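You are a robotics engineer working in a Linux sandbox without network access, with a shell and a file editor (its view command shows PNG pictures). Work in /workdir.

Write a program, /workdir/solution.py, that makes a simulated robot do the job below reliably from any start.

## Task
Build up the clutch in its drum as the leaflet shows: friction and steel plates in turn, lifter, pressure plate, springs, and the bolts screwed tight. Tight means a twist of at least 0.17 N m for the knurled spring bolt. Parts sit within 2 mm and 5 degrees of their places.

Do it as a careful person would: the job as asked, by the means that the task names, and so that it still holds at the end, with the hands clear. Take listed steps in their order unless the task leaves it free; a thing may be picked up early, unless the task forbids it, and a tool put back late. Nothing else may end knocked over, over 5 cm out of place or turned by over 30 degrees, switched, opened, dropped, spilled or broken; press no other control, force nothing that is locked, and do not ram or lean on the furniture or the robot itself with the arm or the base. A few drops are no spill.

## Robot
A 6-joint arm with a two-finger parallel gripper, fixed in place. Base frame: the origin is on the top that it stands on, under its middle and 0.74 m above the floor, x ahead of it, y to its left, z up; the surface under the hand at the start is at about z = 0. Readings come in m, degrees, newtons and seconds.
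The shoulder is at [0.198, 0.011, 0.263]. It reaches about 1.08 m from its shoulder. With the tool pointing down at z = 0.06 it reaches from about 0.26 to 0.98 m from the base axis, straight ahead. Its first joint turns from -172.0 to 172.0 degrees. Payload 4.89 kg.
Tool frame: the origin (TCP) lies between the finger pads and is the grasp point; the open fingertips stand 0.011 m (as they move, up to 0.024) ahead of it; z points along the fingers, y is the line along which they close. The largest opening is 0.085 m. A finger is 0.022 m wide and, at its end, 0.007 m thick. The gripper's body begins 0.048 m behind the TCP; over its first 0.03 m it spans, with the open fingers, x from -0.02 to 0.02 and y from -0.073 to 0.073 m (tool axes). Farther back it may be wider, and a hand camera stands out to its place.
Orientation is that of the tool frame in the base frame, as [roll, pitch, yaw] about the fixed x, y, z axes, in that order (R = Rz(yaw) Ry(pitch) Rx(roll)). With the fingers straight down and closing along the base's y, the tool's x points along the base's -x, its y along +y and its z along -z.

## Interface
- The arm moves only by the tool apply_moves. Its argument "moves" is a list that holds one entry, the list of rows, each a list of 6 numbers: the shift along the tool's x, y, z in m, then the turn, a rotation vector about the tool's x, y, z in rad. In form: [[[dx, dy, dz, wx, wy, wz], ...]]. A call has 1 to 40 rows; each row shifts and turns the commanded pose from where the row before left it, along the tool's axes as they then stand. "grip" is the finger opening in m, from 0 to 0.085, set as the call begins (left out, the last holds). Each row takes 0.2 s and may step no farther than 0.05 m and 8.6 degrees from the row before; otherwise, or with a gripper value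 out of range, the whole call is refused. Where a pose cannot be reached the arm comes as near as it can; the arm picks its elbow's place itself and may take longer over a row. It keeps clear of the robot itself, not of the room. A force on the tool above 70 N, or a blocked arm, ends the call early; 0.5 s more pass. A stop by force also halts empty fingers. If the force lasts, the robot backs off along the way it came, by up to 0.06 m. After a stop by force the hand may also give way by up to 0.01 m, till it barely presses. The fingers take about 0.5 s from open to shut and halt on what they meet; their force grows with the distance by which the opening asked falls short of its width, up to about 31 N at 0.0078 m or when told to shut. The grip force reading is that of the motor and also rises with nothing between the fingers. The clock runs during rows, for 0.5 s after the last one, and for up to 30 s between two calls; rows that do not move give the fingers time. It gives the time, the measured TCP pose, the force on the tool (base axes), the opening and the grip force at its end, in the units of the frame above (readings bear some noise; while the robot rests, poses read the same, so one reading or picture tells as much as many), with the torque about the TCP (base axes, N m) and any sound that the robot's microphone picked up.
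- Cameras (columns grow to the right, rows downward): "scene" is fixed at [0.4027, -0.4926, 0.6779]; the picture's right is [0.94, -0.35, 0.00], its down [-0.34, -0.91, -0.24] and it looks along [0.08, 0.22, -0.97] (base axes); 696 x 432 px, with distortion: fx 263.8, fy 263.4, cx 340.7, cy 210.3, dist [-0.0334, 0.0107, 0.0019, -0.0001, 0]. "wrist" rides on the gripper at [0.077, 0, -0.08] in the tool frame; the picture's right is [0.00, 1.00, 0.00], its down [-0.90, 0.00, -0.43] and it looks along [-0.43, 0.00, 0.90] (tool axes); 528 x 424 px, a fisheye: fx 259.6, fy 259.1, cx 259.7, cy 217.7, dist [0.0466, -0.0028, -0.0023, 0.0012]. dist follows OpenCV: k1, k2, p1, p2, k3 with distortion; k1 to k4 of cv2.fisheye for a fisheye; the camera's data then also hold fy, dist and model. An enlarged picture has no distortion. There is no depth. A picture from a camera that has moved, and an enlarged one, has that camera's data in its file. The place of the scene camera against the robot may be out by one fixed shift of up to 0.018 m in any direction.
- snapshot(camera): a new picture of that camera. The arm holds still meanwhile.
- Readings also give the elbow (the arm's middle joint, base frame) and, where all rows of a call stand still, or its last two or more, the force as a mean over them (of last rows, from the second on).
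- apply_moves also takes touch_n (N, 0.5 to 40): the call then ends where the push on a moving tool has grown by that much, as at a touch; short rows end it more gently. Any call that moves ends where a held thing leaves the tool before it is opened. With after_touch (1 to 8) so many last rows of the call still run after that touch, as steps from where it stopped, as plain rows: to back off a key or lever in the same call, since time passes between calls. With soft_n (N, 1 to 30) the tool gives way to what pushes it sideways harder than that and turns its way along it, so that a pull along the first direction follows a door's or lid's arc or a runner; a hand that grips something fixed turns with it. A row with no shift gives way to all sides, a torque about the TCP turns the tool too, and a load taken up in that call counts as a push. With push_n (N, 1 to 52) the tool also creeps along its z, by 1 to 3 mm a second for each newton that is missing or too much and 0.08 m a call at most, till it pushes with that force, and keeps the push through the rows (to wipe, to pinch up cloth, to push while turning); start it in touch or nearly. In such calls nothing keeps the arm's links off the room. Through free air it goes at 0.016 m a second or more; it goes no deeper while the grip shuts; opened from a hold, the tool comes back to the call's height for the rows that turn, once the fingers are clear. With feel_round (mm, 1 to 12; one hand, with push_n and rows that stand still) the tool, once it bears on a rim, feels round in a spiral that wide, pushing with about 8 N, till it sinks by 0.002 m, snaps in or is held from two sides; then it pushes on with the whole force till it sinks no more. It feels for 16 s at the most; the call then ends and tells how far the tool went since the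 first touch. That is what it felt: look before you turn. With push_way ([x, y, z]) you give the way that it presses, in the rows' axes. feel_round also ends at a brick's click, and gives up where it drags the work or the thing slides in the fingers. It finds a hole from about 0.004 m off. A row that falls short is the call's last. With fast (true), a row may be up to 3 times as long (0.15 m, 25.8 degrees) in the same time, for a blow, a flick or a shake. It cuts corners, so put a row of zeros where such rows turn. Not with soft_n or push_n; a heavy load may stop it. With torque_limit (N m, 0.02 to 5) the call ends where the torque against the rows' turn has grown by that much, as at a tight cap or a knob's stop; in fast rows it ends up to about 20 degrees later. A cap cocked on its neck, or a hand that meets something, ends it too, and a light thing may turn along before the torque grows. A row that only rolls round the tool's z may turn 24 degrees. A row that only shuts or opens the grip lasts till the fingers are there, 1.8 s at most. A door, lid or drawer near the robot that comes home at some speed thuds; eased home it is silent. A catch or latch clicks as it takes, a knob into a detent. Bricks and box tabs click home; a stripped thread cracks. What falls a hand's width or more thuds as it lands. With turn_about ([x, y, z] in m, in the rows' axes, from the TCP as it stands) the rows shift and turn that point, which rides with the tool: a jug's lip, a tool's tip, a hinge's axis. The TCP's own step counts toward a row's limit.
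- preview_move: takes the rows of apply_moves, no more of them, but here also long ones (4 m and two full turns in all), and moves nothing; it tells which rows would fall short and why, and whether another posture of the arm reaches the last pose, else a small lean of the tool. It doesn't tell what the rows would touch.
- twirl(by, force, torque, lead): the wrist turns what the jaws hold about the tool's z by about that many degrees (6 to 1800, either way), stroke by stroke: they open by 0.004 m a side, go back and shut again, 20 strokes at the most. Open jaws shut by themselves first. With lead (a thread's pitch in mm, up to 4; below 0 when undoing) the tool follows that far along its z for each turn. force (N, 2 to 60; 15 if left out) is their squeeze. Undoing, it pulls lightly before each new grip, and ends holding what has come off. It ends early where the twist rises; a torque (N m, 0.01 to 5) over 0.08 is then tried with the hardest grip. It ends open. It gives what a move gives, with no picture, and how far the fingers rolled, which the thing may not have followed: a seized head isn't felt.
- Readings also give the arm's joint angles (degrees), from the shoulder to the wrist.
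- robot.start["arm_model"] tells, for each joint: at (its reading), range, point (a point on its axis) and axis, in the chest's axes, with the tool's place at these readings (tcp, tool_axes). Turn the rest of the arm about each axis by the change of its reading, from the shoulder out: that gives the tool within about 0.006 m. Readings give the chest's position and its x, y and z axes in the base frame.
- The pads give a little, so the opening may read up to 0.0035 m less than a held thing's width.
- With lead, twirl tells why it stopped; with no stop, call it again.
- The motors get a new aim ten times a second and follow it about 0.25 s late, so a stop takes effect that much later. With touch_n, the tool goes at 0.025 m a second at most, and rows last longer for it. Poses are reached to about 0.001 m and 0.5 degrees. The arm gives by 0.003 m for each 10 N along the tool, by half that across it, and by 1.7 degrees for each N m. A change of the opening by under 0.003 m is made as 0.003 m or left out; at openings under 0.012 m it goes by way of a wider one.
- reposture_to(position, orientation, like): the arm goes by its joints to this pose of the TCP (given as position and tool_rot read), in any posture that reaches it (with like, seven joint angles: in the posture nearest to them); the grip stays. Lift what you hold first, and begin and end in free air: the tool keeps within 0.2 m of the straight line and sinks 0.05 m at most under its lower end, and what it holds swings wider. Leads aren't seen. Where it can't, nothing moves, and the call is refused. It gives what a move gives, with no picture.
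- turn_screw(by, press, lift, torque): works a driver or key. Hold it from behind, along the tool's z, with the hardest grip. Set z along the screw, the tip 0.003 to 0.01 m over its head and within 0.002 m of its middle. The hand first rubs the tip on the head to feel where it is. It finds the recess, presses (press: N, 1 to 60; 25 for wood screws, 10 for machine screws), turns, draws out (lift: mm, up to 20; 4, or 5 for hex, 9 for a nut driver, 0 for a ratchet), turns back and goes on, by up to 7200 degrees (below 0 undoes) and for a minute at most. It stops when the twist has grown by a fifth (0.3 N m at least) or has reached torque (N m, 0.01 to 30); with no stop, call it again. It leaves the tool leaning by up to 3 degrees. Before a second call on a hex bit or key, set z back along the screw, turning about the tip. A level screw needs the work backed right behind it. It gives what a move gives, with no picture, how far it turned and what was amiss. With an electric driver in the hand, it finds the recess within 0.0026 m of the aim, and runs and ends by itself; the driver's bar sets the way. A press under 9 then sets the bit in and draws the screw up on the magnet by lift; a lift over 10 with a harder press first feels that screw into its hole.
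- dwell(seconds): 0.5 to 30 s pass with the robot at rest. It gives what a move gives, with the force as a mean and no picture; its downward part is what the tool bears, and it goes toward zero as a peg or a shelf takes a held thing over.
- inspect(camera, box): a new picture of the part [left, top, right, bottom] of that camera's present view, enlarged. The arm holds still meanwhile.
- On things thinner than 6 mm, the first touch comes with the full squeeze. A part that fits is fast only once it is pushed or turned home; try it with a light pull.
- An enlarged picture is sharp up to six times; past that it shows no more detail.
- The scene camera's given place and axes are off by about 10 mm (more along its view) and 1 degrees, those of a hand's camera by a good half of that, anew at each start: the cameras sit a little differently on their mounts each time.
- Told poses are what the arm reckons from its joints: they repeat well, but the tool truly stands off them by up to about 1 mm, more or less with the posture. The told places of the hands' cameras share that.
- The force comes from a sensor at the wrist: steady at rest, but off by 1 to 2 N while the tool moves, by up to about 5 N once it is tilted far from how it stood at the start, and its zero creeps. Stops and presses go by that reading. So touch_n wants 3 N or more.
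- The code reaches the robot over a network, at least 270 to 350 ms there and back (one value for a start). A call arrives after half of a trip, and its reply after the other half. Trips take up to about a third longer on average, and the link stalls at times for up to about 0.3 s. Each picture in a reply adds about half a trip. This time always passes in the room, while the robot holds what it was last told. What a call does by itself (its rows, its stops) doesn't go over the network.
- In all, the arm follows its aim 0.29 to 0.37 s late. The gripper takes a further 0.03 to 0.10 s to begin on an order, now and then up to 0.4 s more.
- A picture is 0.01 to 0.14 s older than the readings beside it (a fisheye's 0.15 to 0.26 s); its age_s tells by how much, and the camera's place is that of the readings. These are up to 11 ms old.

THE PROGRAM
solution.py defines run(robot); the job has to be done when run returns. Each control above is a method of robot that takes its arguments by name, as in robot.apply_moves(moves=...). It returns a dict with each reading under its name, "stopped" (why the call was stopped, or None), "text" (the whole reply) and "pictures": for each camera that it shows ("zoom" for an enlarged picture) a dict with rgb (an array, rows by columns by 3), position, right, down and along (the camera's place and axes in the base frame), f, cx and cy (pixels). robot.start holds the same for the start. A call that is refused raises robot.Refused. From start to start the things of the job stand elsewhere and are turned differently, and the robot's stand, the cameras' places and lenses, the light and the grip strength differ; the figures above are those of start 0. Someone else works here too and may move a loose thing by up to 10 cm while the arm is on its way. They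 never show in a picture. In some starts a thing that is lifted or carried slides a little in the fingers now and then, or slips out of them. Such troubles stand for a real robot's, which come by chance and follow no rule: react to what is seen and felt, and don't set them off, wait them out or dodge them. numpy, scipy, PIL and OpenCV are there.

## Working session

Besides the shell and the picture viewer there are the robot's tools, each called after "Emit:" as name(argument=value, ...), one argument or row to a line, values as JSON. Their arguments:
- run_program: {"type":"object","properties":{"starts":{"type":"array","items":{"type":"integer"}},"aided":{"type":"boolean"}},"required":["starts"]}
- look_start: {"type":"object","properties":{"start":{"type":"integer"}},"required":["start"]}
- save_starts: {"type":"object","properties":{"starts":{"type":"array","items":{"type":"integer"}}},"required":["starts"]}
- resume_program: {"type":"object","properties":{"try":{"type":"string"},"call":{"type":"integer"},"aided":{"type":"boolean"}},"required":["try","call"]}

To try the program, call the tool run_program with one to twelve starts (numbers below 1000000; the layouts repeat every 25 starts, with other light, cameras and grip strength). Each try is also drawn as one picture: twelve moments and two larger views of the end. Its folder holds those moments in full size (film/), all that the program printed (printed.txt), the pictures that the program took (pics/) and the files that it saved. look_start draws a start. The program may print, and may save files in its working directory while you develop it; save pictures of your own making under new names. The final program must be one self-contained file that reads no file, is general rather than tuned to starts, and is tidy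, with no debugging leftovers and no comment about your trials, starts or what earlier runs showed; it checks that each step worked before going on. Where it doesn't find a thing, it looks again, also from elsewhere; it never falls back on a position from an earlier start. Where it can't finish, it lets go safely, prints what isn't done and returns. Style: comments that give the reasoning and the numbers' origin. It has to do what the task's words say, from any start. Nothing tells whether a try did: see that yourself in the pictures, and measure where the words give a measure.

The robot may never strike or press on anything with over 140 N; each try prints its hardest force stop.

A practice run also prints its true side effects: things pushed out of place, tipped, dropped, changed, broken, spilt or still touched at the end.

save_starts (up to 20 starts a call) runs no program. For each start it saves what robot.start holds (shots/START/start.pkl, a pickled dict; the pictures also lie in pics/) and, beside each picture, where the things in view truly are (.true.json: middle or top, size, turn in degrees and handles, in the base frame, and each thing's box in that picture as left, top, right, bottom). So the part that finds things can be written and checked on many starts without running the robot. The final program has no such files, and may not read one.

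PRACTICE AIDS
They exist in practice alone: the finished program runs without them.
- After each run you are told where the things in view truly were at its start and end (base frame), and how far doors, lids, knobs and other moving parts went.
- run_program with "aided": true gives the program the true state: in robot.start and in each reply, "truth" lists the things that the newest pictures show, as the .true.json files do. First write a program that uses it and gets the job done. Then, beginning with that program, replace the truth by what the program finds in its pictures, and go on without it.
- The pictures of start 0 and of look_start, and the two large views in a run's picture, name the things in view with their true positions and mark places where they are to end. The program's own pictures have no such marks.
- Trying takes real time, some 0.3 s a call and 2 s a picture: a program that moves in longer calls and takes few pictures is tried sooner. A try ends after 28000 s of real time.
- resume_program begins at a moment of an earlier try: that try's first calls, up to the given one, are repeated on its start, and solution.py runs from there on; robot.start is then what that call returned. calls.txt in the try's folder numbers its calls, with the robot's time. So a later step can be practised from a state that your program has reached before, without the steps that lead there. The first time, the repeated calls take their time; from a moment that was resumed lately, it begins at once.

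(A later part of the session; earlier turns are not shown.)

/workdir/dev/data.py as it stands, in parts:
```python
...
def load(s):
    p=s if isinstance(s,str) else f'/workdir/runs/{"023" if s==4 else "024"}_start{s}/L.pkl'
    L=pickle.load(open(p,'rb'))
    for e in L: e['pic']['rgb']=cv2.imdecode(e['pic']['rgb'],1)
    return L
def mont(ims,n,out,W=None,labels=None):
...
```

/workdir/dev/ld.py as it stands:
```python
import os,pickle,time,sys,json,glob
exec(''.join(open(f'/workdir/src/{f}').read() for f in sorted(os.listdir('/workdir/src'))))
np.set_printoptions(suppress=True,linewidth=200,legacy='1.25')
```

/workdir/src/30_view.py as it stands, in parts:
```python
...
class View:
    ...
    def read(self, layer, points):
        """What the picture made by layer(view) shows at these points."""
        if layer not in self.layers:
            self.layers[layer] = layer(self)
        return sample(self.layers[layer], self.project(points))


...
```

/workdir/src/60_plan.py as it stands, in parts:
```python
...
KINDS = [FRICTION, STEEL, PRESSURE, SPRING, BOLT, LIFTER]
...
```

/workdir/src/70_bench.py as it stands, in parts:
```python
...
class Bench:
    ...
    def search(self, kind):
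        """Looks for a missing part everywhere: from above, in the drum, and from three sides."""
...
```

```bash
cd /workdir && n=$(grep -n "> tighten" runs/029_start3/log.txt | head -1 | cut -d: -f1); tail -n +$n runs/029_start3/log.txt | grep -E "tighten|twirl [0-9-]|twist|\. twirl| tw " | cut -c1-190 | awk '$4=="tw"{printf "%s ", $5; next} {print}' | head -70
```

```text
1267 c500 p124 > tighten bolt(339.5 449.7 87.9 y0 t0){err [-0.5 -0.3 -0.6] y-79 t0}
1336 c509 p124    . twirl {'by': 720} [340.3 449.4 106.7] F [-1.1, -0.6, 0.8] Tz -0.03 gap 34.8  
1336 c509 p124       twirl 720.0 6 0 None
1396 c517 p124    . twirl {'by': 720} [340.2 448.8 104.5] F [-1.1, -0.1, -0.3] Tz -0.05 gap 34.8  
1396 c517 p124       twirl 720.0 6 0 None
1453 c523 p124    . twirl {'by': 720} [340.4 449.7 102.4] F [-1.2, -0.6, -0.1] Tz -0.05 gap 34.8 the twist at the wrist rose to the torque asked fo 
1453 c523 p124       twirl 592.0 6 50 the twist at the wrist rose to the torque asked for
0.16 0.18 0.14 0.26 0.28 0.28 0.3 0.36 0.15 0.3 0.31 0.31 1519 c564 p124   twist -> 0.16
1538 c565 p124    . twirl {'by': 720} [340.4 449.4 102.4] F [-1.8, 0.0, -0.2] Tz -0.06 gap 35.3 the twist at the wrist rose to the torque asked fo 
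1538 c565 p124       twirl 0.0 2 -56 the twist at the wrist rose to the torque asked for
0.16 0.32 0.27 0.18 0.34 0.14 0.28 0.36 0.18 0.28 0.32 0.18 1598 c604 p124   twist -> 0.18
1618 c605 p124    . twirl {'by': 720} [340.1 449.  103.9] F [-1.2, -0.6, -1.0] Tz -0.07 gap 34.8 the twist at the wrist rose to the torque asked fo 
1618 c605 p124       twirl 0.0 2 -55 the twist at the wrist rose to the torque asked for
0.29 0.34 0.23 0.34 0.26 0.27 0.4 0.27 0.3 0.35 0.2 0.31 1690 c652 p124   twist -> 0.1967
1711 c653 p124    . twirl {'by': 720} [340.1 448.8 103.5] F [-1.3, -0.2, -0.3] Tz -0.07 gap 34.8 the twist at the wrist rose to the torque asked fo 
1711 c653 p124       twirl 0.0 2 -55 the twist at the wrist rose to the torque asked for
0.36 0.23 0.36 0.32 0.23 0.41 0.26 0.27 0.35 0.2 0.31 0.37 1778 c696 p124   twist -> 0.1867
1778 c696 p124 ! tighten Trouble it does not get tight
1781 c697 p124 > tighten bolt(339.5 449.7 82.3 y0 t0){err [-0.5 -0.3 -6.2] y-79 t0}
1815 c708 p124    . twirl {'by': 720} [338.8 449.1 103.5] F [-1.2, 0.4, -0.5] Tz -0.08 gap 34.8 the twist at the wrist rose to the torque asked fo 
1815 c708 p124       twirl 0.0 2 1 the twist at the wrist rose to the torque asked for
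0.2 0.33 0.36 0.25 0.34 0.3 0.27 0.48 1865 c739 p124   twist -> 0.32
1875 c744 p126   tighten -> True
1875 c744 p126 > tighten bolt(294.3 475.5 87.9 y120 t0){err [-0.7 -0.5 -0.6] y-45 t0}
1938 c753 p126    . twirl {'by': 720} [295.4 475.2 106.3] F [-2.0, 0.1, -1.5] Tz -0.07 gap 34.8  
1938 c753 p126       twirl 720.0 5 180 None
1993 c761 p126    . twirl {'by': 720} [295.1 476.  105.3] F [-1.3, 0.6, -1.2] Tz -0.08 gap 34.8  
1993 c761 p126       twirl 720.0 5 180 None
2055 c769 p126    . twirl {'by': 720} [295.9 475.1 102.1] F [-1.9, 0.3, -1.4] Tz -0.07 gap 35.3 the twist at the wrist rose to the torque asked fo 
2055 c769 p126       twirl 668.0 6 120 the twist at the wrist rose to the torque asked for
0.24 0.28 0.34 0.37 0.36 0.31 0.26 0.45 0.26 0.31 0.4 0.22 2130 c818 p126   twist -> 0.1433
2142 c819 p126    . twirl {'by': 720} [295.2 475.7 104. ] F [-1.3, 0.7, -0.8] Tz -0.07 gap 34.8 the twist at the wrist rose to the torque asked fo 
2142 c819 p126       twirl 0.0 2 181 the twist at the wrist rose to the torque asked for
0.33 0.41 0.23 0.35 0.37 0.33 0.47 0.31 0.27 0.45 0.27 0.32 2219 c868 p126   twist -> 0.2233
2229 c873 p128   tighten -> True
2229 c873 p128 > tighten bolt(294.6 423.5 87.9 y-120 t0){err [-0.4 -0.5 -0.6] y-153 t0}
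2298 c882 p128    . twirl {'by': 720} [295.5 423.4 106.3] F [-1.5, 0.9, -0.3] Tz -0.07 gap 34.8  
2298 c882 p128       twirl 720.0 5 0 None
2358 c890 p128    . twirl {'by': 720} [295.6 423.1 104.9] F [-1.6, 0.5, -0.8] Tz -0.08 gap 34.8  
2358 c890 p128       twirl 720.0 5 0 None
2419 c898 p128    . twirl {'by': 720} [294.9 423.3 102.6] F [-1.8, 0.8, -0.8] Tz -0.09 gap 34.8  
2419 c898 p128       twirl 720.0 5 0 None
2452 c906 p128    . twirl {'by': 720} [295.5 423.3 103.5] F [-1.8, -0.2, -1.0] Tz -0.08 gap 34.8 the twist at the wrist rose to the torque asked fo 
2452 c906 p128       twirl 38.0 2 -192 the twist at the wrist rose to the torque asked for
0.24 0.33 0.46 2489 c928 p128   twist -> 0.3167
2499 c933 p130   tighten -> True
```

```bash
cd /workdir && ls -l --time-style=full-iso runs/029_start{3,4,6}/{log.txt,L.pkl,calls.txt} runs/028_start{3,4}/{log.txt,solution.py} | awk '{print $7,$9}'; ls -l --time-style=full-iso runs/029_start3/pics | awk 'NR%24==2{print $7,$9}'; for s in 4 6; do echo; echo == $s; n=$(grep -n "> take spring" runs/029_start$s/log.txt | head -1 | cut -d: -f1); tail -n +$n runs/029_start$s/log.txt | grep -E "> take|sits |!|tighten |twirl [0-9-]|twist" | sed -E 's/Move.*//; s/the twist at the wrist rose.*/ROSE/' | cut -c1-150 | head -62; done
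```

```text
09:25:36.088552417 runs/028_start3/log.txt
09:12:36.857814938 runs/028_start3/solution.py
09:25:40.083541604 runs/028_start4/log.txt
09:12:37.176722286 runs/028_start4/solution.py
10:58:18.083517270 runs/029_start3/L.pkl
00:00:00.000000000 runs/029_start3/calls.txt
10:58:15.895517178 runs/029_start3/log.txt
14:24:30.568039121 runs/029_start4/L.pkl
00:00:00.000000000 runs/029_start4/calls.txt
14:24:29.140039061 runs/029_start4/log.txt
12:01:57.563678370 runs/029_start6/L.pkl
00:00:00.000000000 runs/029_start6/calls.txt
12:01:56.245354493 runs/029_start6/log.txt
00:00:00.000000000 000_scene.json
00:00:00.000000000 023_zoom.json
00:00:00.000000000 060_zoom.json
00:00:00.000000000 092_zoom.json
00:00:00.000000000 121_zoom.json
00:00:00.000000000 188_zoom.json
00:00:00.000000000 266_zoom.json
00:00:00.000000000 334_zoom.json
00:00:00.000000000 400_zoom.json
00:00:00.000000000 451_zoom.json
00:00:00.000000000 524_zoom.json
00:00:00.000000000 996_zoom.json

== 4
763 c314 p85 > take spring(684.1 -524.4 7.9 y-15 t90){err [ 1.1  0.6 -0.1] y75 t90} 
773 c316 p86 ! take Trouble it is not where it was seen
773 c316 p86 ! fit_part Trouble it is not where it was seen
782 c320 p88 > take spring(587.2 -273.6 7.8 y153 t90){err [ 1.2  0.4 -0.2] y63 t90} 
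850 c349 p93     sits 0.59 (0.7 0.9 -2.1 y0 t1)
850 c349 p93   sits spring(594.9 -112.1 60.8 y45 t0){err [ 0.9  0.9 -1.2] y-43 t0} -> True
850 c349 p93 > take spring(684.1 -524.4 7.8 y-14 t90){err [ 1.1  0.6 -0.2] y75 t90} 
859 c351 p94 ! take Trouble it is not where it was seen
859 c351 p94 ! fit_part Trouble it is not where it was seen
868 c355 p96 > take spring(683.9 -524.3 7.8 y166 t90){err [ 0.9  0.7 -0.2] y75 t90} 
934 c385 p101     sits 0.75 (0.5 1.1 1.8 y-0 t2)
934 c385 p101   sits spring(544.7 -125.6 60.8 y165 t0){err [ 1.7  0.4 -1.2] y-150 t180} -> True
934 c385 p101 > take spring(661.6 -318.9 16.0 y-179 t90){err [ 0.6  0.1 -0. ] y91 t90} 
996 c415 p106     sits 0.6 (-1.2 -0.4 -2.4 y0 t1)
996 c415 p106   sits spring(581.4 -162.3 60.8 y-75 t0){err [ 1.4  0.7 -1.2] y16 t180} -> True
996 c415 p106 > take bolt(516.8 -291.7 11.7 y-79 t90){err [ 0.8 -0.4 -0.3] y101 t90} 
1058 c443 p111     sits 0.69 (-0.3 -0.4 -0.9 y-0 t2)
1058 c443 p111   sits bolt(594.9 -112.1 87.8 y45 t0){err [ 0.9  0.9 -0.7] y-133 t0} -> True
1058 c443 p111 > take bolt(865.7 -447.9 11.7 y154 t90){err [ 1.1  0.4 -0.3] y-26 t90} 
1119 c471 p116     sits 0.29 (-0.7 -4.5 0.3 y0 t0)
1119 c471 p116   sits bolt(544.7 -125.6 87.8 y165 t0){err [-3.3 -3.6 -0.7] y-133 t34} -> True
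1119 c471 p116 > take bolt(406.0 -188.0 11.6 y43 t90){err [ 1.2  0.9 -0.4] y-137 t90} 
1179 c499 p121     sits 0.82 (0.1 0.2 -1.7 y0 t4)
1179 c499 p121   sits bolt(581.4 -162.3 87.8 y-75 t0){err [ 0.4  0.7 -0.7] y-116 t0} -> True
1179 c499 p121 > tighten bolt(594.9 -112.1 87.8 y45 t0){err [ 0.9  0.9 -0.7] y-133 t0}
1240 c509 p121       twirl 720.0 5 180 None
1294 c517 p121       twirl 720.0 5 180 None
1362 c525 p121    . twirl {'by': 720} [ 594.3 -112.9  103.3] F [-1.2, -1.3, -0.4] Tz 0.01 gap 34.7 ROSE
1362 c525 p121       twirl 621.0 7 60 ROSE
1418 c564 p121   twist -> 0.2067
1430 c565 p121    . twirl {'by': 720} [ 595.4 -112.1  103.6] F [-1.1, -0.3, -0.3] Tz 0.01 gap 34.7 ROSE
1430 c565 p121       twirl 0.0 2 182 ROSE
1499 c612 p121   twist -> 0.28
1509 c617 p123     sits 0.8 (-0.3 0.1 -1.5 y-0 t3)
1509 c617 p123   sits bolt(594.9 -112.1 82.1 y45 t0){err [ 0.9  0.9 -0.4] y151 t0} -> True
1509 c617 p123   tighten -> True
1509 c617 p123 > tighten bolt(544.7 -125.6 87.8 y165 t0){err [-4.3  0.4 -0.7] y-136 t35}
1574 c624 p123       twirl 720.0 5 0 None
1633 c632 p123       twirl 720.0 5 0 None
1692 c640 p123       twirl 720.0 5 0 None
1753 c648 p123       twirl 720.0 5 -1 None
1812 c656 p123       twirl 720.0 5 0 None
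1872 c664 p123       twirl 720.0 5 0 None
1879 c669 p123 ! tighten Trouble it does not get tight
1883 c670 p123 > tighten bolt(544.7 -125.6 82.1 y165 t0){err [-4.3  0.4 -6.4] y-136 t35}
1947 c679 p123       twirl 720.0 5 0 None
2003 c684 p123       twirl 720.0 5 0 None
2063 c692 p123       twirl 720.0 5 0 None
2123 c700 p123       twirl 720.0 5 0 None
2183 c708 p123       twirl 720.0 5 0 None
2243 c716 p123       twirl 720.0 5 0 None
2248 c719 p123 ! tighten Trouble it does not get tight
2251 c720 p123 > tighten bolt(544.7 -125.6 82.1 y165 t0){err [-4.3  0.4 -6.4] y-136 t35}
2317 c730 p123       twirl 720.0 5 0 None
2377 c738 p123       twirl 720.0 5 -1 None
2437 c746 p123       twirl 720.0 5 0 None
2497 c754 p123       twirl 720.0 5 0 None
2557 c762 p123       twirl 720.0 5 0 None
2616 c770 p123       twirl 720.0 5 0 None
2627 c777 p123 ! tighten Trouble it does not get tight
2630 c778 p123 > tighten bolt(544.7 -125.6 82.1 y165 t0){err [-4.3  0.4 -6.4] y-136 t35}
2697 c788 p123       twirl 720.0 5 0 None

== 6
775 c309 p88 > take spring(554.2 -220.3 13.0 y142 t66){err [ 0.2 -0.3 -0. ] y-128 t66} 
858 c345 p93     sits 0.47 (1.3 0.1 -2.6 y-0 t3)
858 c345 p93   sits spring(559.0 -78.3 61.1 y45 t0){err [-0.  -1.3 -0.9] y118 t0} -> True
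858 c345 p93 > take spring(525.9 -376.2 8.1 y140 t90){err [-0.1 -0.2  0.1] y49 t90} 
916 c370 p98     sits 0.65 (1.0 -0.6 2.2 y0 t2)
916 c370 p98   sits spring(508.8 -91.8 61.1 y165 t0){err [ 0.8 -0.8 -0.9] y76 t180} -> True
916 c370 p98 > take spring(476.5 -282.4 8.1 y125 t90){err [-0.5 -0.4  0.1] y35 t90} 
984 c399 p103     sits 0.62 (-0.4 -1.5 2.1 y-0 t2)
984 c399 p103   sits spring(545.6 -128.5 61.1 y-75 t0){err [ 0.6 -1.5 -0.9] y-166 t0} -> True
984 c399 p103 > take bolt(441.2 -160.9 12.5 y-87 t66){err [-0.4 -0.3 -0.7] y-162 t66} 
1055 c430 p108     sits 0.78 (0.2 0.4 -0.7 y-0 t3)
1055 c430 p108   sits bolt(559.0 -78.3 88.1 y45 t0){err [-0.  -0.3 -0.4] y-9 t0} -> True
1055 c430 p108 > take bolt(678.9 -319.5 19.7 y50 t90){err [ 0.2 -0.5 -0.3] y-131 t90} 
1127 c460 p113     sits 0.32 (-2.6 -2.8 -0.3 y0 t1)
1127 c460 p113   sits bolt(508.8 -91.8 88.1 y165 t0){err [-50.2 -13.8  -0.4] y-17 t0} -> True
1127 c460 p113 > take bolt(598.1 -213.5 11.8 y-131 t90){err [-0.1 -0.5 -0.2] y139 t90} 
1156 c473 p115 ! put Slipped the part left the fingers
1156 c473 p115 ! fit_part Slipped the part left the fingers
1163 c477 p117 > take bolt(622.7 -235.0 20.2 y-132 t66){err [ 0.2  0.1 -1. ] y142 t66} 
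1221 c500 p122     sits 0.89 (0.3 0.0 -1.1 y0 t2)
1221 c500 p122   sits bolt(545.6 -128.5 88.1 y-75 t0){err [ 0.6 -0.5 -0.4] y-154 t0} -> True
1221 c500 p122 > tighten bolt(559.0 -78.3 88.1 y45 t0){err [-0.  -0.3 -0.4] y-17 t0}
1274 c504 p122       twirl 720.0 5 180 None
1336 c512 p122       twirl 720.0 6 187 None
1396 c520 p122    . twirl {'by': 720} [558.7 -77.9 104.5] F [0.8, -0.1, -0.1] Tz 0.02 gap 35.1 ROSE
1396 c520 p122       twirl 624.0 6 53 ROSE
1445 c553 p122   twist -> 0.2133
1457 c554 p122    . twirl {'by': 720} [559.4 -77.2 103. ] F [0.7, 0.0, -0.7] Tz 0.01 gap 34.8 ROSE
1457 c554 p122       twirl 0.0 2 180 ROSE
1505 c585 p122   twist -> 0.19
1516 c586 p122    . twirl {'by': 720} [558.9 -77.7 103.4] F [1.2, 0.1, -0.1] Tz 0.0 gap 35.1 ROSE
1516 c586 p122       twirl 0.0 2 181 ROSE
1564 c617 p122   twist -> 0.1433
1575 c618 p122    . twirl {'by': 720} [558.5 -77.8 103.6] F [1.6, 0.0, -0.5] Tz 0.01 gap 35.1 ROSE
1575 c618 p122       twirl 0.0 2 180 ROSE
1626 c651 p122   twist -> 0.1433
1626 c651 p122 ! tighten Trouble it does not get tight
1630 c652 p122 > tighten bolt(559.0 -78.3 82.4 y45 t0){err [-0.  -0.3 -6.1] y-17 t0}
1663 c661 p122    . twirl {'by': 720} [558.4 -77.9 103.1] F [1.6, 0.3, 0.0] Tz 0.0 gap 35.1 ROSE
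1663 c661 p122       twirl 0.0 2 -1 ROSE
1707 c691 p122   twist -> 0.1767
1719 c692 p122    . twirl {'by': 720} [558.9 -77.7 103.8] F [1.6, 0.1, 0.1] Tz 0.01 gap 35.1 ROSE
1719 c692 p122       twirl 0.0 2 180 ROSE
1775 c727 p122   twist -> 0.19
1786 c728 p122    . twirl {'by': 720} [558.4 -77.9 103.3] F [0.8, 0.0, -0.4] Tz 0.02 gap 35.1 ROSE
1786 c728 p122       twirl 0.0 2 182 ROSE
1845 c767 p122   twist -> 0.1633
1857 c768 p122    . twirl {'by': 720} [558.3 -78.2 103.1] F [1.4, -0.3, 0.1] Tz 0.01 gap 35.1 ROSE
1857 c768 p122       twirl 0.0 2 180 ROSE
1916 c807 p122   twist -> 0.2
1929 c808 p122    . twirl {'by': 720} [558.9 -77.6 103.9] F [1.6, -0.3, -0.3] Tz 0.02 gap 34.8 ROSE
1929 c808 p122       twirl 0.0 2 180 ROSE
1994 c851 p122   twist -> 0.2033
2005 c852 p122    . twirl {'by': 720} [558.6 -77.9 103.4] F [1.7, 0.0, -0.3] Tz 0.0 gap 35.1 ROSE
2005 c852 p122       twirl 0.0 2 180 ROSE
2064 c891 p122   twist -> 0.1667
2064 c891 p122 ! tighten Trouble it does not get tight
2068 c892 p122 > tighten bolt(559.0 -78.3 82.4 y45 t0){err [-0.  -0.3 -6.1] y-17 t0}
2100 c901 p122    . twirl {'by': 720} [558.5 -77.9 103.5] F [1.2, -0.2, 0.3] Tz 0.02 gap 35.1 ROSE
2100 c901 p122       twirl 1.0 2 1 ROSE
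2160 c942 p122   twist -> 0.18
2173 c943 p122    . twirl {'by': 720} [558.  -78.3 103.4] F [1.1, -0.2, 0.3] Tz -0.01 gap 35.1 ROSE
```

```bash
cd /workdir && awk '$1>=1058 && $1<=1119' runs/029_start4/log.txt | grep -v "plan \|lay_aside\|recover" | cut -c1-250; echo; awk '$1>=1055 && $1<=1127' runs/029_start6/log.txt | grep -v "plan \|lay_aside\|recover" | cut -c1-250; sed -n 1,60p dev/data.py
```

```text
1058 c443 p111     sits 0.69 (-0.3 -0.4 -0.9 y-0 t2)
1058 c443 p111   sits bolt(594.9 -112.1 87.8 y45 t0){err [ 0.9  0.9 -0.7] y-133 t0} -> True
1058 c443 p111   fit_part -> True
1058 c443 p111 > fit_part [bolt,(544.7 -125.6 87.8 y165 t0),0.1028,0.0878]
1058 c443 p111 > take bolt(865.7 -447.9 11.7 y154 t90){err [ 1.1  0.4 -0.3] y-26 t90} Move(1.0 w24 g0.6 <0.1 lean40 cam-0.6 s1 way1.0> <0.3 lean50 cam+0.8 s1 way1.0>)
1064 c445 p112     confirm 0.77 1.3 0.5
1064 c445 p112   confirm bolt(865.7 -447.9 11.7 y154 t90){err [ 1.1  0.4 -0.3] y-26 t90} -> True
1068 c446 p112    . apply_moves  [ 858.2 -443.7   36.4] F [-1.5, 0.9, -1.3] Tz 0.01 gap 33.9  
1078 c452 p112    . apply_moves  [ 858.5 -444.9   27.1] F [-2.2, 1.2, -2.1] Tz 0.02 gap 33.9  
1080 c453 p112    . apply_moves {'grip': 0.0} [ 858.4 -444.8   27.1] F [-2.1, 1.0, -1.6] Tz 0.03 gap 23.5  
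1083 c454 p112    . apply_moves  [ 858.  -443.5   73.3] F [-1.8, 0.7, -2.1] Tz 0.01 gap 23.5  
1083 c455 p113     hold [0.81 0.77 0.71] [([0.3, -0.1, 0.3], [0.0, 0.0, 0.0]), ([-1.0, -0.1, 3.2], [-0.0, 8.0, -0.0])] {err [0.5 0.3 0. ] y-108 t90} {err [ 0.4  0.2 -0.4] y-108 t90} (865.0 -447.1 57.6 y-27 t90)
1083 c455 p113   check_hold -> None
1083 c455 p113 > put (544.7 -125.6 87.8 y165 t0) [bolt,(544.7 -125.6 87.8 y165 t0),0.1028,0.0878]
1089 c457 p114     hold [0.66 0.6  0.68] [([0.1, 0.0, 0.1], [-0.0, 0.0, -0.0]), ([-3.1, -0.2, 5.5], [-0.0, -6.0, -0.0])] {err [0.3 0.1 0.4] y-135 t0} {err [ 0.9  1.  -5.5] y-135 t0} (545.7 -123.2 127.9 y-135 t6)
1089 c457 p114   check_hold -> None
1106 c465 p114    . apply_moves  [ 545.  -144.   100.4] F [0.5, 1.6, -0.1] Tz 0.09 gap 23.5  
1108 c466 p114    . apply_moves {'grip': 0.034} [ 545.8 -144.4  100.4] F [0.1, 1.7, -0.4] Tz 0.01 gap 33.9  
1112 c467 p114    . apply_moves  [ 545.8 -144.2  145.5] F [0.5, 2.0, -0.6] Tz 0.06 gap 33.9  
1119 c471 p116     sits 0.29 (-0.7 -4.5 0.3 y0 t0)
1119 c471 p116   sits bolt(544.7 -125.6 87.8 y165 t0){err [-3.3 -3.6 -0.7] y-133 t34} -> True
1119 c471 p116   fit_part -> True
1119 c471 p116 > fit_part [bolt,(581.4 -162.3 87.8 y-75 t0),0.1028,0.0878]
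1119 c471 p116 > take bolt(406.0 -188.0 11.6 y43 t90){err [ 1.2  0.9 -0.4] y-137 t90} Move(1.3 w24 g0.6 <0.0 lean30 cam+0.5 s1 way1.0> <0.6 lean60 cam-0.9 s1 way1.0>)

1055 c430 p108     sits 0.78 (0.2 0.4 -0.7 y-0 t3)
1055 c430 p108   sits bolt(559.0 -78.3 88.1 y45 t0){err [-0.  -0.3 -0.4] y-9 t0} -> True
1055 c430 p108   fit_part -> True
1055 c430 p108 > fit_part [bolt,(508.8 -91.8 88.1 y165 t0),0.1031,0.08813]
1055 c430 p108 > take bolt(678.9 -319.5 19.7 y50 t90){err [ 0.2 -0.5 -0.3] y-131 t90} Move(1.0 w24 g0.6 <0.1 lean40 cam-0.6 s1 way1.0> <0.3 lean50 cam+0.8 s1 way1.0>)
1064 c432 p109     confirm 0.89 1.2 0.2
1064 c432 p109   confirm bolt(678.9 -319.5 19.7 y50 t90){err [ 0.2 -0.5 -0.3] y-131 t90} -> True
1072 c435 p109    . apply_moves  [ 684.  -312.8   44.3] F [0.8, -0.5, -0.6] Tz -0.06 gap 34.5  
1081 c441 p109    . apply_moves  [ 683.6 -313.6   34.4] F [1.2, 0.2, -1.1] Tz -0.04 gap 34.5  
1083 c442 p109    . apply_moves {'grip': 0.0} [ 683.7 -313.5   34.6] F [0.8, -0.4, -0.4] Tz -0.05 gap 23.5  
1087 c443 p109    . apply_moves  [ 683.4 -313.6   80.5] F [0.7, -0.2, -1.3] Tz -0.05 gap 23.5  
1087 c444 p110     hold [0.87 0.76 0.75] [([-0.3, 0.1, -0.2], [-0.0, 0.0, -0.0]), ([-1.5, 0.1, 1.6], [0.0, -6.0, 0.0])] {err [-0.2 -0.3 -0.3] y-49 t90} {err [-0.2 -0.5  0.1] y-49 t90} (678.6 -319.4 66.1 y-130 t90)
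1087 c444 p110   check_hold -> None
1087 c444 p110 > put (508.8 -91.8 88.1 y165 t0) [bolt,(508.8 -91.8 88.1 y165 t0),0.1031,0.08813]
1094 c446 p111     hold [0.69 0.72 0.74] [([0.0, -0.0, 0.1], [-0.0, 0.0, -0.0]), ([-4.3, -0.0, 5.8], [-0.0, -7.0, 0.0])] {err [0.3 0.  0.1] y15 t1} {err [-0.  -0.1 -6.8] y15 t1} (506.7 -92.4 127.6 y15 t8)
1094 c446 p111   check_hold -> None
1114 c454 p111    . apply_moves  [ 504.9 -108.6   98.8] F [2.1, 1.4, -1.3] Tz 0.25 gap 23.2  
1116 c455 p111    . apply_moves {'grip': 0.034} [ 504.9 -108.6   98.8] F [1.9, 1.3, -0.9] Tz 0.22 gap 33.9  
1120 c456 p111    . apply_moves  [ 504.8 -108.8  145.5] F [1.6, 1.4, -1.8] Tz 0.17 gap 33.9  
1127 c460 p113     sits 0.32 (-2.6 -2.8 -0.3 y0 t1)
1127 c460 p113   sits bolt(508.8 -91.8 88.1 y165 t0){err [-50.2 -13.8  -0.4] y-17 t0} -> True
1127 c460 p113   fit_part -> True
1127 c460 p113 > fit_part [bolt,(545.6 -128.5 88.1 y-75 t0),0.1031,0.08813]
1127 c460 p113 > take bolt(598.1 -213.5 11.8 y-131 t90){err [-0.1 -0.5 -0.2] y139 t90} Move(2.3 w24 g1.1 <0.7 lean33 cam-0.5 s1 way1.0> <0.6 lean60 cam+0.9 s1 way1.0>)
exec(open('/workdir/dev/ld.py').read())
STARTS=[0,3,5,8,10,12,13,15,16,18,22,23]
def load(s):
    p=s if isinstance(s,str) else f'/workdir/runs/{"023" if s==4 else "024"}_start{s}/L.pkl'
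    L=pickle.load(open(p,'rb'))
    for e in L: e['pic']['rgb']=cv2.imdecode(e['pic']['rgb'],1)
    return L
def mont(ims,n,out,W=None,labels=None):
    ims=[np.clip(i,0,255).astype(np.uint8) for i in ims]
    ims=[np.dstack([i]*3) if i.ndim==2 else i for i in ims]
    if W: ims=[cv2.resize(i,(W,int(i.shape[0]*W/i.shape[1])),interpolation=cv2.INTER_AREA if W<i.shape[1] else cv2.INTER_CUBIC) for i in ims]
    h=max(i.shape[0] for i in ims); w=max(i.shape[1] for i in ims)
    o=np.zeros((h*((len(ims)+n-1)//n),w*n,3),np.uint8)
    for k,i in enumerate(ims):
        i=np.ascontiguousarray(i)
        if labels: cv2.putText(i,str(labels[k]),(3,12),0,0.42,(0,255,255),1)
        o[k//n*h:k//n*h+i.shape[0],k%n*w:k%n*w+i.shape[1]]=i
    cv2.imwrite(out,o[...,::-1])
def truths(L):
    T={}
    for e in L:
        for t in e['truth'] or []: T[(t['name'],round(t['centre'][0],2),round(t['centre'][1],2))]=t
    return list(T.values())
def V(e,fix=np.eye(4)):
    v=View(e['pic'],fix,hand_blocks(e['tool'],e['gap'])); v.target=v.hit([264,264],0.01); return v
def draw(shape,pose,v,im=None,k=1,others=(),reach=0.8e-3):
    im=cv2.resize(v.rgb,None,fx=k,fy=k,interpolation=cv2.INTER_CUBIC) if im is None else im
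    p,a,g,o,s=find_edges(shape,pose,[v],reach,others); j=np.arange(len(p)),(s/(1+(o/5e-4)**2)).argmax(1); o,s=o[j],s[j]
    for q,oo,ss in zip(v.project(p),o,s):
        cv2.circle(im,tuple(int(c) for c in ((q+0.5)*k-0.5)*16),16,(0,255,0) if ss>0.5 and abs(oo)<max(4e-4,0.8*v.grain(pose[:3,3])) else (255,0,255),-1,cv2.LINE_AA,4)
    return im
def wire(solids,v,im=None,col=(0,255,0)):
    im=v.rgb.copy() if im is None else im
    for so in solids:
        if so.is_tube:
            E=[(np.array([np.cos(a)*so.size[1],np.sin(a)*so.size[1],z]),np.array([np.cos(a+.27)*so.size[1],np.sin(a+.27)*so.size[1],z])) for a in compass(24) for z in(-so.size[2],so.size[2])]
        else: E=[(a*so.size,b*so.size) for a in CORNERS for b in CORNERS if abs(a-b).sum()==2]
        for a,b in E:
            P=carry(so.pose,np.linspace(a,b,30)); P=P[carry(inverse(v.pose),P)[:,2]>0.02]
            if len(P)>1: cv2.polylines(im,[v.project(P).clip(-1e4,1e4).astype(np.int32)],False,col,1)
    return im
CAL=pickle.load(open('/workdir/dev/cal.pkl','rb'))
def raw(v): return v.rgb
```

```bash
cd /workdir && cat > dev/holds.py <<'EOF'
import sys,re,glob
for d in sys.argv[1:]:
    kind=None
    for l in open(d+'/log.txt'):
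        m=re.search(r'> take (\w+)',l)
        if m: kind=m.group(1)
        if ' hold [' in l:
            sh=[float(x) for x in re.search(r'hold \[([^\]]*)\]',l).group(1).split()]
            er=re.findall(r'\{err \[([^\]]*)\] y(\S+) t(\d+)',l)
            if not er: print(d[-2:],kind,l[:100]); continue
            e=[[float(x) for x in a[0].split()] for a in er]
            n=[sum(x*x for x in v)**.5 for v in e]
            if max(n)>2.0 or sh[0]<0.6 or max(sh)>sh[0]: print(d[-2:],l.split()[2],kind,'firm',sh[0],'free',max(sh[1:] or [0]),'nom',e[0],'used',e[-1],'t',er[0][2])
EOF
python dev/holds.py runs/029_start{3,4,6}
cat > dev/v1.py <<'EOF'
exec(open('/workdir/dev/data.py').read())
K={k.name:k for k in KINDS}
ims=[];lab=[]
for s,ps in ((4,(113,114,115,116)),(6,(110,111,112,113)),(3,(80,85,86,87))):
    L=load(f'/workdir/runs/029_start{s}/L.pkl') if 0 else pickle.load(open(f'/workdir/runs/029_start{s}/L.pkl','rb'))['L']
    for p in ps:
        e=L[p]; ims.append(cv2.imdecode(e['pic']['rgb'],1)); lab.append(f'{s} p{p}')
mont(ims,4,'/workdir/dev/o.png',320,lab)
EOF
python dev/v1.py
```

```text
t3 p55 steel firm 0.63 free 0.86 nom [-0.2, -0.6, -3.5] used [0.4, -1.4, -0.6] t 0
t3 p60 friction firm 0.71 free 0.74 nom [-1.6, -0.7, -2.3] used [-0.2, -0.1, -1.1] t 1
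t3 p65 steel firm 0.63 free 0.86 nom [-0.3, -1.0, -2.9] used [-0.0, -1.9, -0.3] t 0
t3 p80 pressure firm 0.72 free 0.74 nom [-0.8, -0.5, 0.1] used [-0.7, 0.7, 0.6] t 0
t3 p106 bolt firm 0.71 free 0.74 nom [-0.7, -0.1, 0.0] used [0.6, -1.8, 0.3] t 90
t4 p57 steel firm 0.7 free 0.89 nom [1.5, 0.8, -3.8] used [0.7, 0.2, -1.2] t 0
t4 p67 steel firm 0.79 free 0.84 nom [0.9, 0.8, -2.8] used [0.4, 0.3, -0.8] t 0
t4 p72 friction firm 0.84 free 0.76 nom [0.4, -0.4, -2.1] used [-0.1, -0.7, -1.6] t 0
t4 p82 pressure firm 0.72 free 0.75 nom [0.8, -0.3, 0.1] used [0.3, -0.1, -0.7] t 0
t4 p91 spring firm 0.39 free 0.33 nom [0.3, 0.4, -0.9] used [0.3, 0.4, -1.2] t 1
t4 p99 spring firm 0.79 free 0.8 nom [0.8, -0.9, -0.1] used [0.4, -0.2, 2.9] t 179
t4 p114 bolt firm 0.66 free 0.68 nom [0.3, 0.1, 0.4] used [0.9, 1.0, -5.5] t 0
t6 p54 steel firm 0.74 free 0.88 nom [0.0, 0.2, -4.1] used [0.5, 0.7, -0.9] t 0
t6 p64 steel firm 0.72 free 0.85 nom [-0.0, -0.4, -3.1] used [-0.0, -0.9, -0.5] t 0
t6 p90 spring firm 0.81 free 0.81 nom [-0.2, -0.2, 0.3] used [-1.3, 0.7, 2.4] t 66
t6 p91 spring firm 0.57 free 0.58 nom [0.5, 0.1, 1.7] used [1.5, 0.5, -0.1] t 1
t6 p95 spring firm 0.9 free 0.91 nom [0.1, 0.1, 0.1] used [-1.9, 2.1, 1.3] t 90
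t6 p96 spring firm 0.84 free 0.81 nom [1.3, -0.5, 2.2] used [1.3, -0.5, 2.3] t 178
t6 p111 bolt firm 0.69 free 0.74 nom [0.3, 0.0, 0.1] used [-0.0, -0.1, -6.8] t 1
```

View /workdir/dev/o.png

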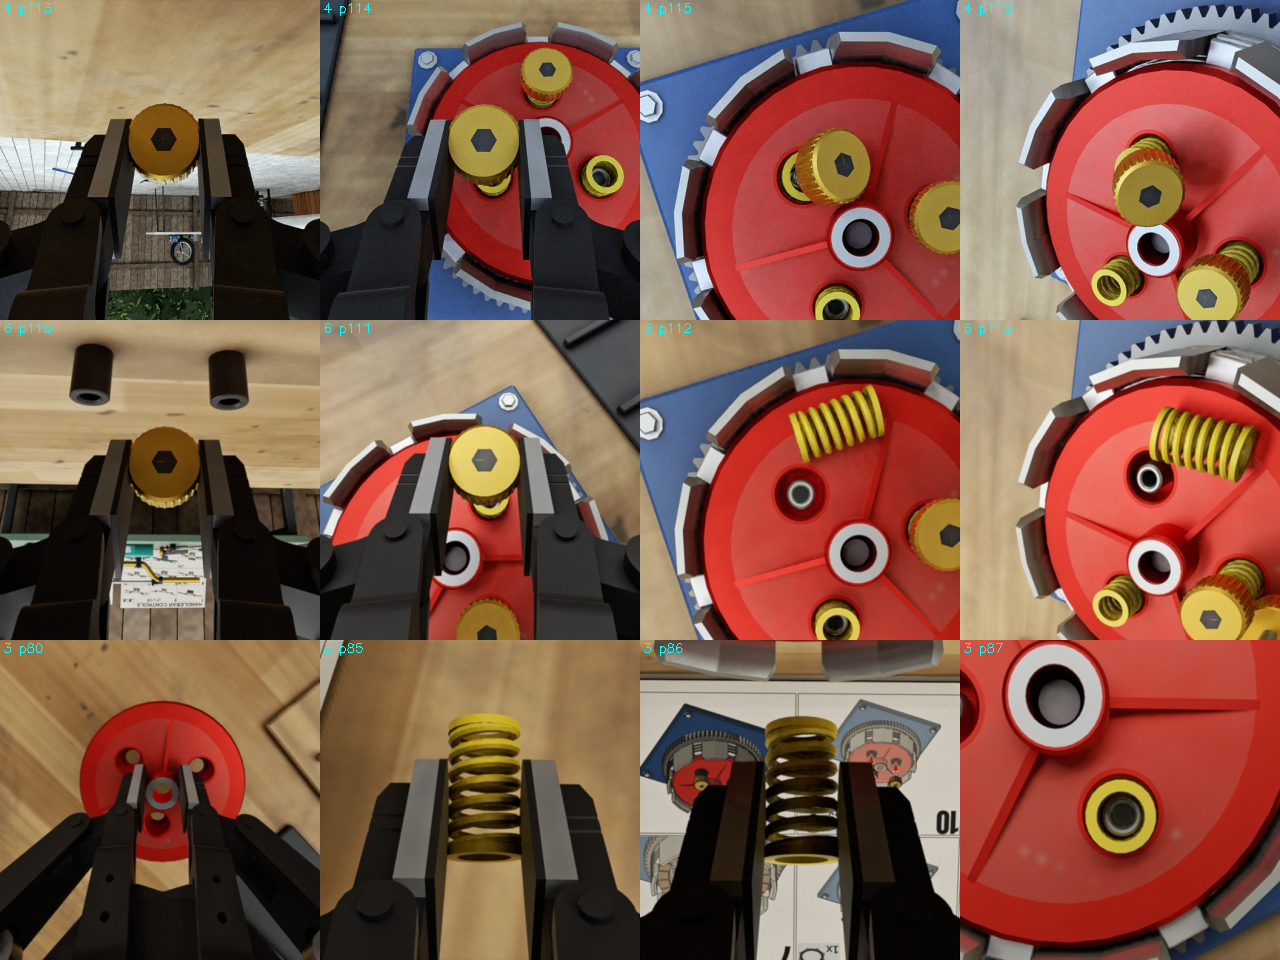

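```bash
cd /workdir && for s in 4 6; do grep -E " tw |twist" runs/029_start$s/log.txt | awk '$4=="tw"{printf "%s ", $5; next} {print ""}' | head -7; done; grep -h " confirm [0-9]" runs/029_start{3,4,6}/log.txt | awk '$5<0.75||$6>1.2{printf "%s %s %s %s | ",$3,$5,$6,$7}'; echo; grep -h -A1 " sits [0-9]" runs/029_start{3,4,6}/log.txt | grep -v "^--" | paste - - | grep -v "bolt\|spring" | awk '{printf "%s %s %s %s %s %s| ",substr($15,1,3),$5,$6,$7,$8,$10}'; echo; grep -h "changed by" runs/029_start{3,4,6}/log.txt | cut -c1-110 | head -20
```

```text
0.16 0.18 0.23 0.17 0.37 0.32 0.34 0.38 0.19 0.27 0.32 0.21 


0.3 0.34 0.2 0.44 0.28 0.3 0.42 0.23 0.32 0.34 0.25 0.44 


0.11 0.16 0.23 0.25 0.22 0.28 0.2 0.14 0.19 0.21 0.18 0.21 


0.21 0.26 0.24 0.19 0.19 0.18 0.12 0.24 0.18 0.22 0.22 0.19 

p99 0.0 0.2 0.3 | p120 0.86 1.5 0.3 | p86 1.0 2.0 0.2 | p89 0.7 0.7 0.4 | p94 1.0 2.0 0.4 | p97 1.0 1.7 0.2 | p102 0.98 1.5 0.2 | p112 0.77 1.3 0.5 | p78 0.11 1.8 2.0 | 
fri 0.73 (0.9 0.1 -0.5 t0)| ste 0.87 (1.0 -0.1 0.1 t0)| fri 0.81 (0.3 -0.1 -0.5 t0)| ste 0.84 (0.6 -0.0 0.7 t0)| fri 0.78 (0.7 -0.4 -0.4 t0)| lif 0.76 (1.0 -0.2 0.2 t0)| pre 0.75 (0.0 -0.7 0.1 t0)| fri 0.79 (0.4 -0.5 -1.1 t0)| ste 0.9 (-0.7 -0.4 -0.9 t0)| fri 0.84 (0.2 0.1 -1.2 t0)| ste 0.85 (-0.5 -0.3 -0.0 t0)| fri 0.82 (-0.1 -0.4 -1.4 t0)| lif 0.83 (0.4 -0.3 0.3 t1)| pre 0.83 (-0.1 -0.4 0.2 t0)| fri 0.76 (0.6 0.2 -0.9 t0)| ste 0.86 (0.1 0.4 -0.2 t0)| fri 0.82 (-0.2 0.2 -0.7 t0)| ste 0.85 (0.4 0.1 0.2 t0)| fri 0.84 (-0.2 0.2 -0.6 t0)| lif 0.83 (0.0 0.0 0.9 t1)| pre 0.78 (-0.0 0.5 -0.2 t0)| 
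697 c259 p76    . apply_moves  [311.3 448.7  87.2] F [-0.6, 0.7, -0.9] Tz -0.04 gap 11.5 stopped in row 9: the
757 c287 p81    . apply_moves  [308.8 449.1 103.2] F [1.4, -0.6, -0.7] Tz -0.07 gap 23.3 stopped in row 9: the
895 c346 p91    . apply_moves  [303.8 460.8  97.4] F [-1.5, 1.5, 1.7] Tz -0.11 gap 17.3 stopped in row 6: the 
958 c372 p96    . apply_moves  [276.2 418.5  93.9] F [-4.0, 2.0, -1.9] Tz -0.42 gap 16.8 stopped in row 6: the
687 c278 p78    . apply_moves  [ 575.2 -132.4   91.4] F [-0.9, 0.2, -0.3] Tz -0.01 gap 11.5 stopped in row 7: 
690 c279 p78    . apply_moves  [ 575.3 -132.4   82.3] F [-0.8, -0.2, 0.5] Tz 0.01 gap 11.5 stopped in row 9: t
835 c342 p91    . apply_moves  [608.5 -98.9  93.5] F [0.2, -3.5, 0.7] Tz -0.3 gap 16.8 stopped in row 7: the f
918 c378 p99    . apply_moves  [ 535.7 -109.4   93.1] F [-1.5, -0.9, -0.8] Tz 0.07 gap 16.8 stopped in row 5: 
676 c265 p75    . apply_moves  [540.3 -97.   91. ] F [1.5, 0.4, -1.1] Tz 0.03 gap 11.9 stopped in row 7: the f
679 c266 p75    . apply_moves  [540.1 -96.8  82.1] F [1.1, 0.7, 0.9] Tz 0.01 gap 11.9 stopped in row 8: the fo
758 c302 p86    . apply_moves  [537.  -96.7 107. ] F [1.4, -0.2, -0.9] Tz 0.04 gap 24.1 stopped in row 7: the 
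834 c333 p91    . apply_moves  [548.8 -88.5  93. ] F [0.8, 1.2, -1.7] Tz 0.0 gap 16.8 stopped in row 7: the fo
836 c334 p91    . apply_moves  [548.7 -88.2  92.5] F [1.0, 1.4, -1.9] Tz -0.02 gap 16.8 stopped in row 4: the 
842 c338 p91    . apply_moves  [547.2 -88.3  93.9] F [1.1, 1.4, -2.3] Tz -0.01 gap 16.8 stopped in row 5: the 
901 c363 p96    . apply_moves  [525.6 -96.4  93.3] F [2.2, 1.1, -0.3] Tz 0.17 gap 16.8 stopped in row 4: the f
969 c392 p101    . apply_moves  [ 550.3 -146.    96.6] F [2.3, 0.9, -0.6] Tz 0.28 gap 16.8 stopped in row 6: t
1042 c424 p106    . apply_moves  [550.3 -86.6 103. ] F [0.3, 1.3, -0.1] Tz 0.03 gap 23.2 stopped in row 4: the
```

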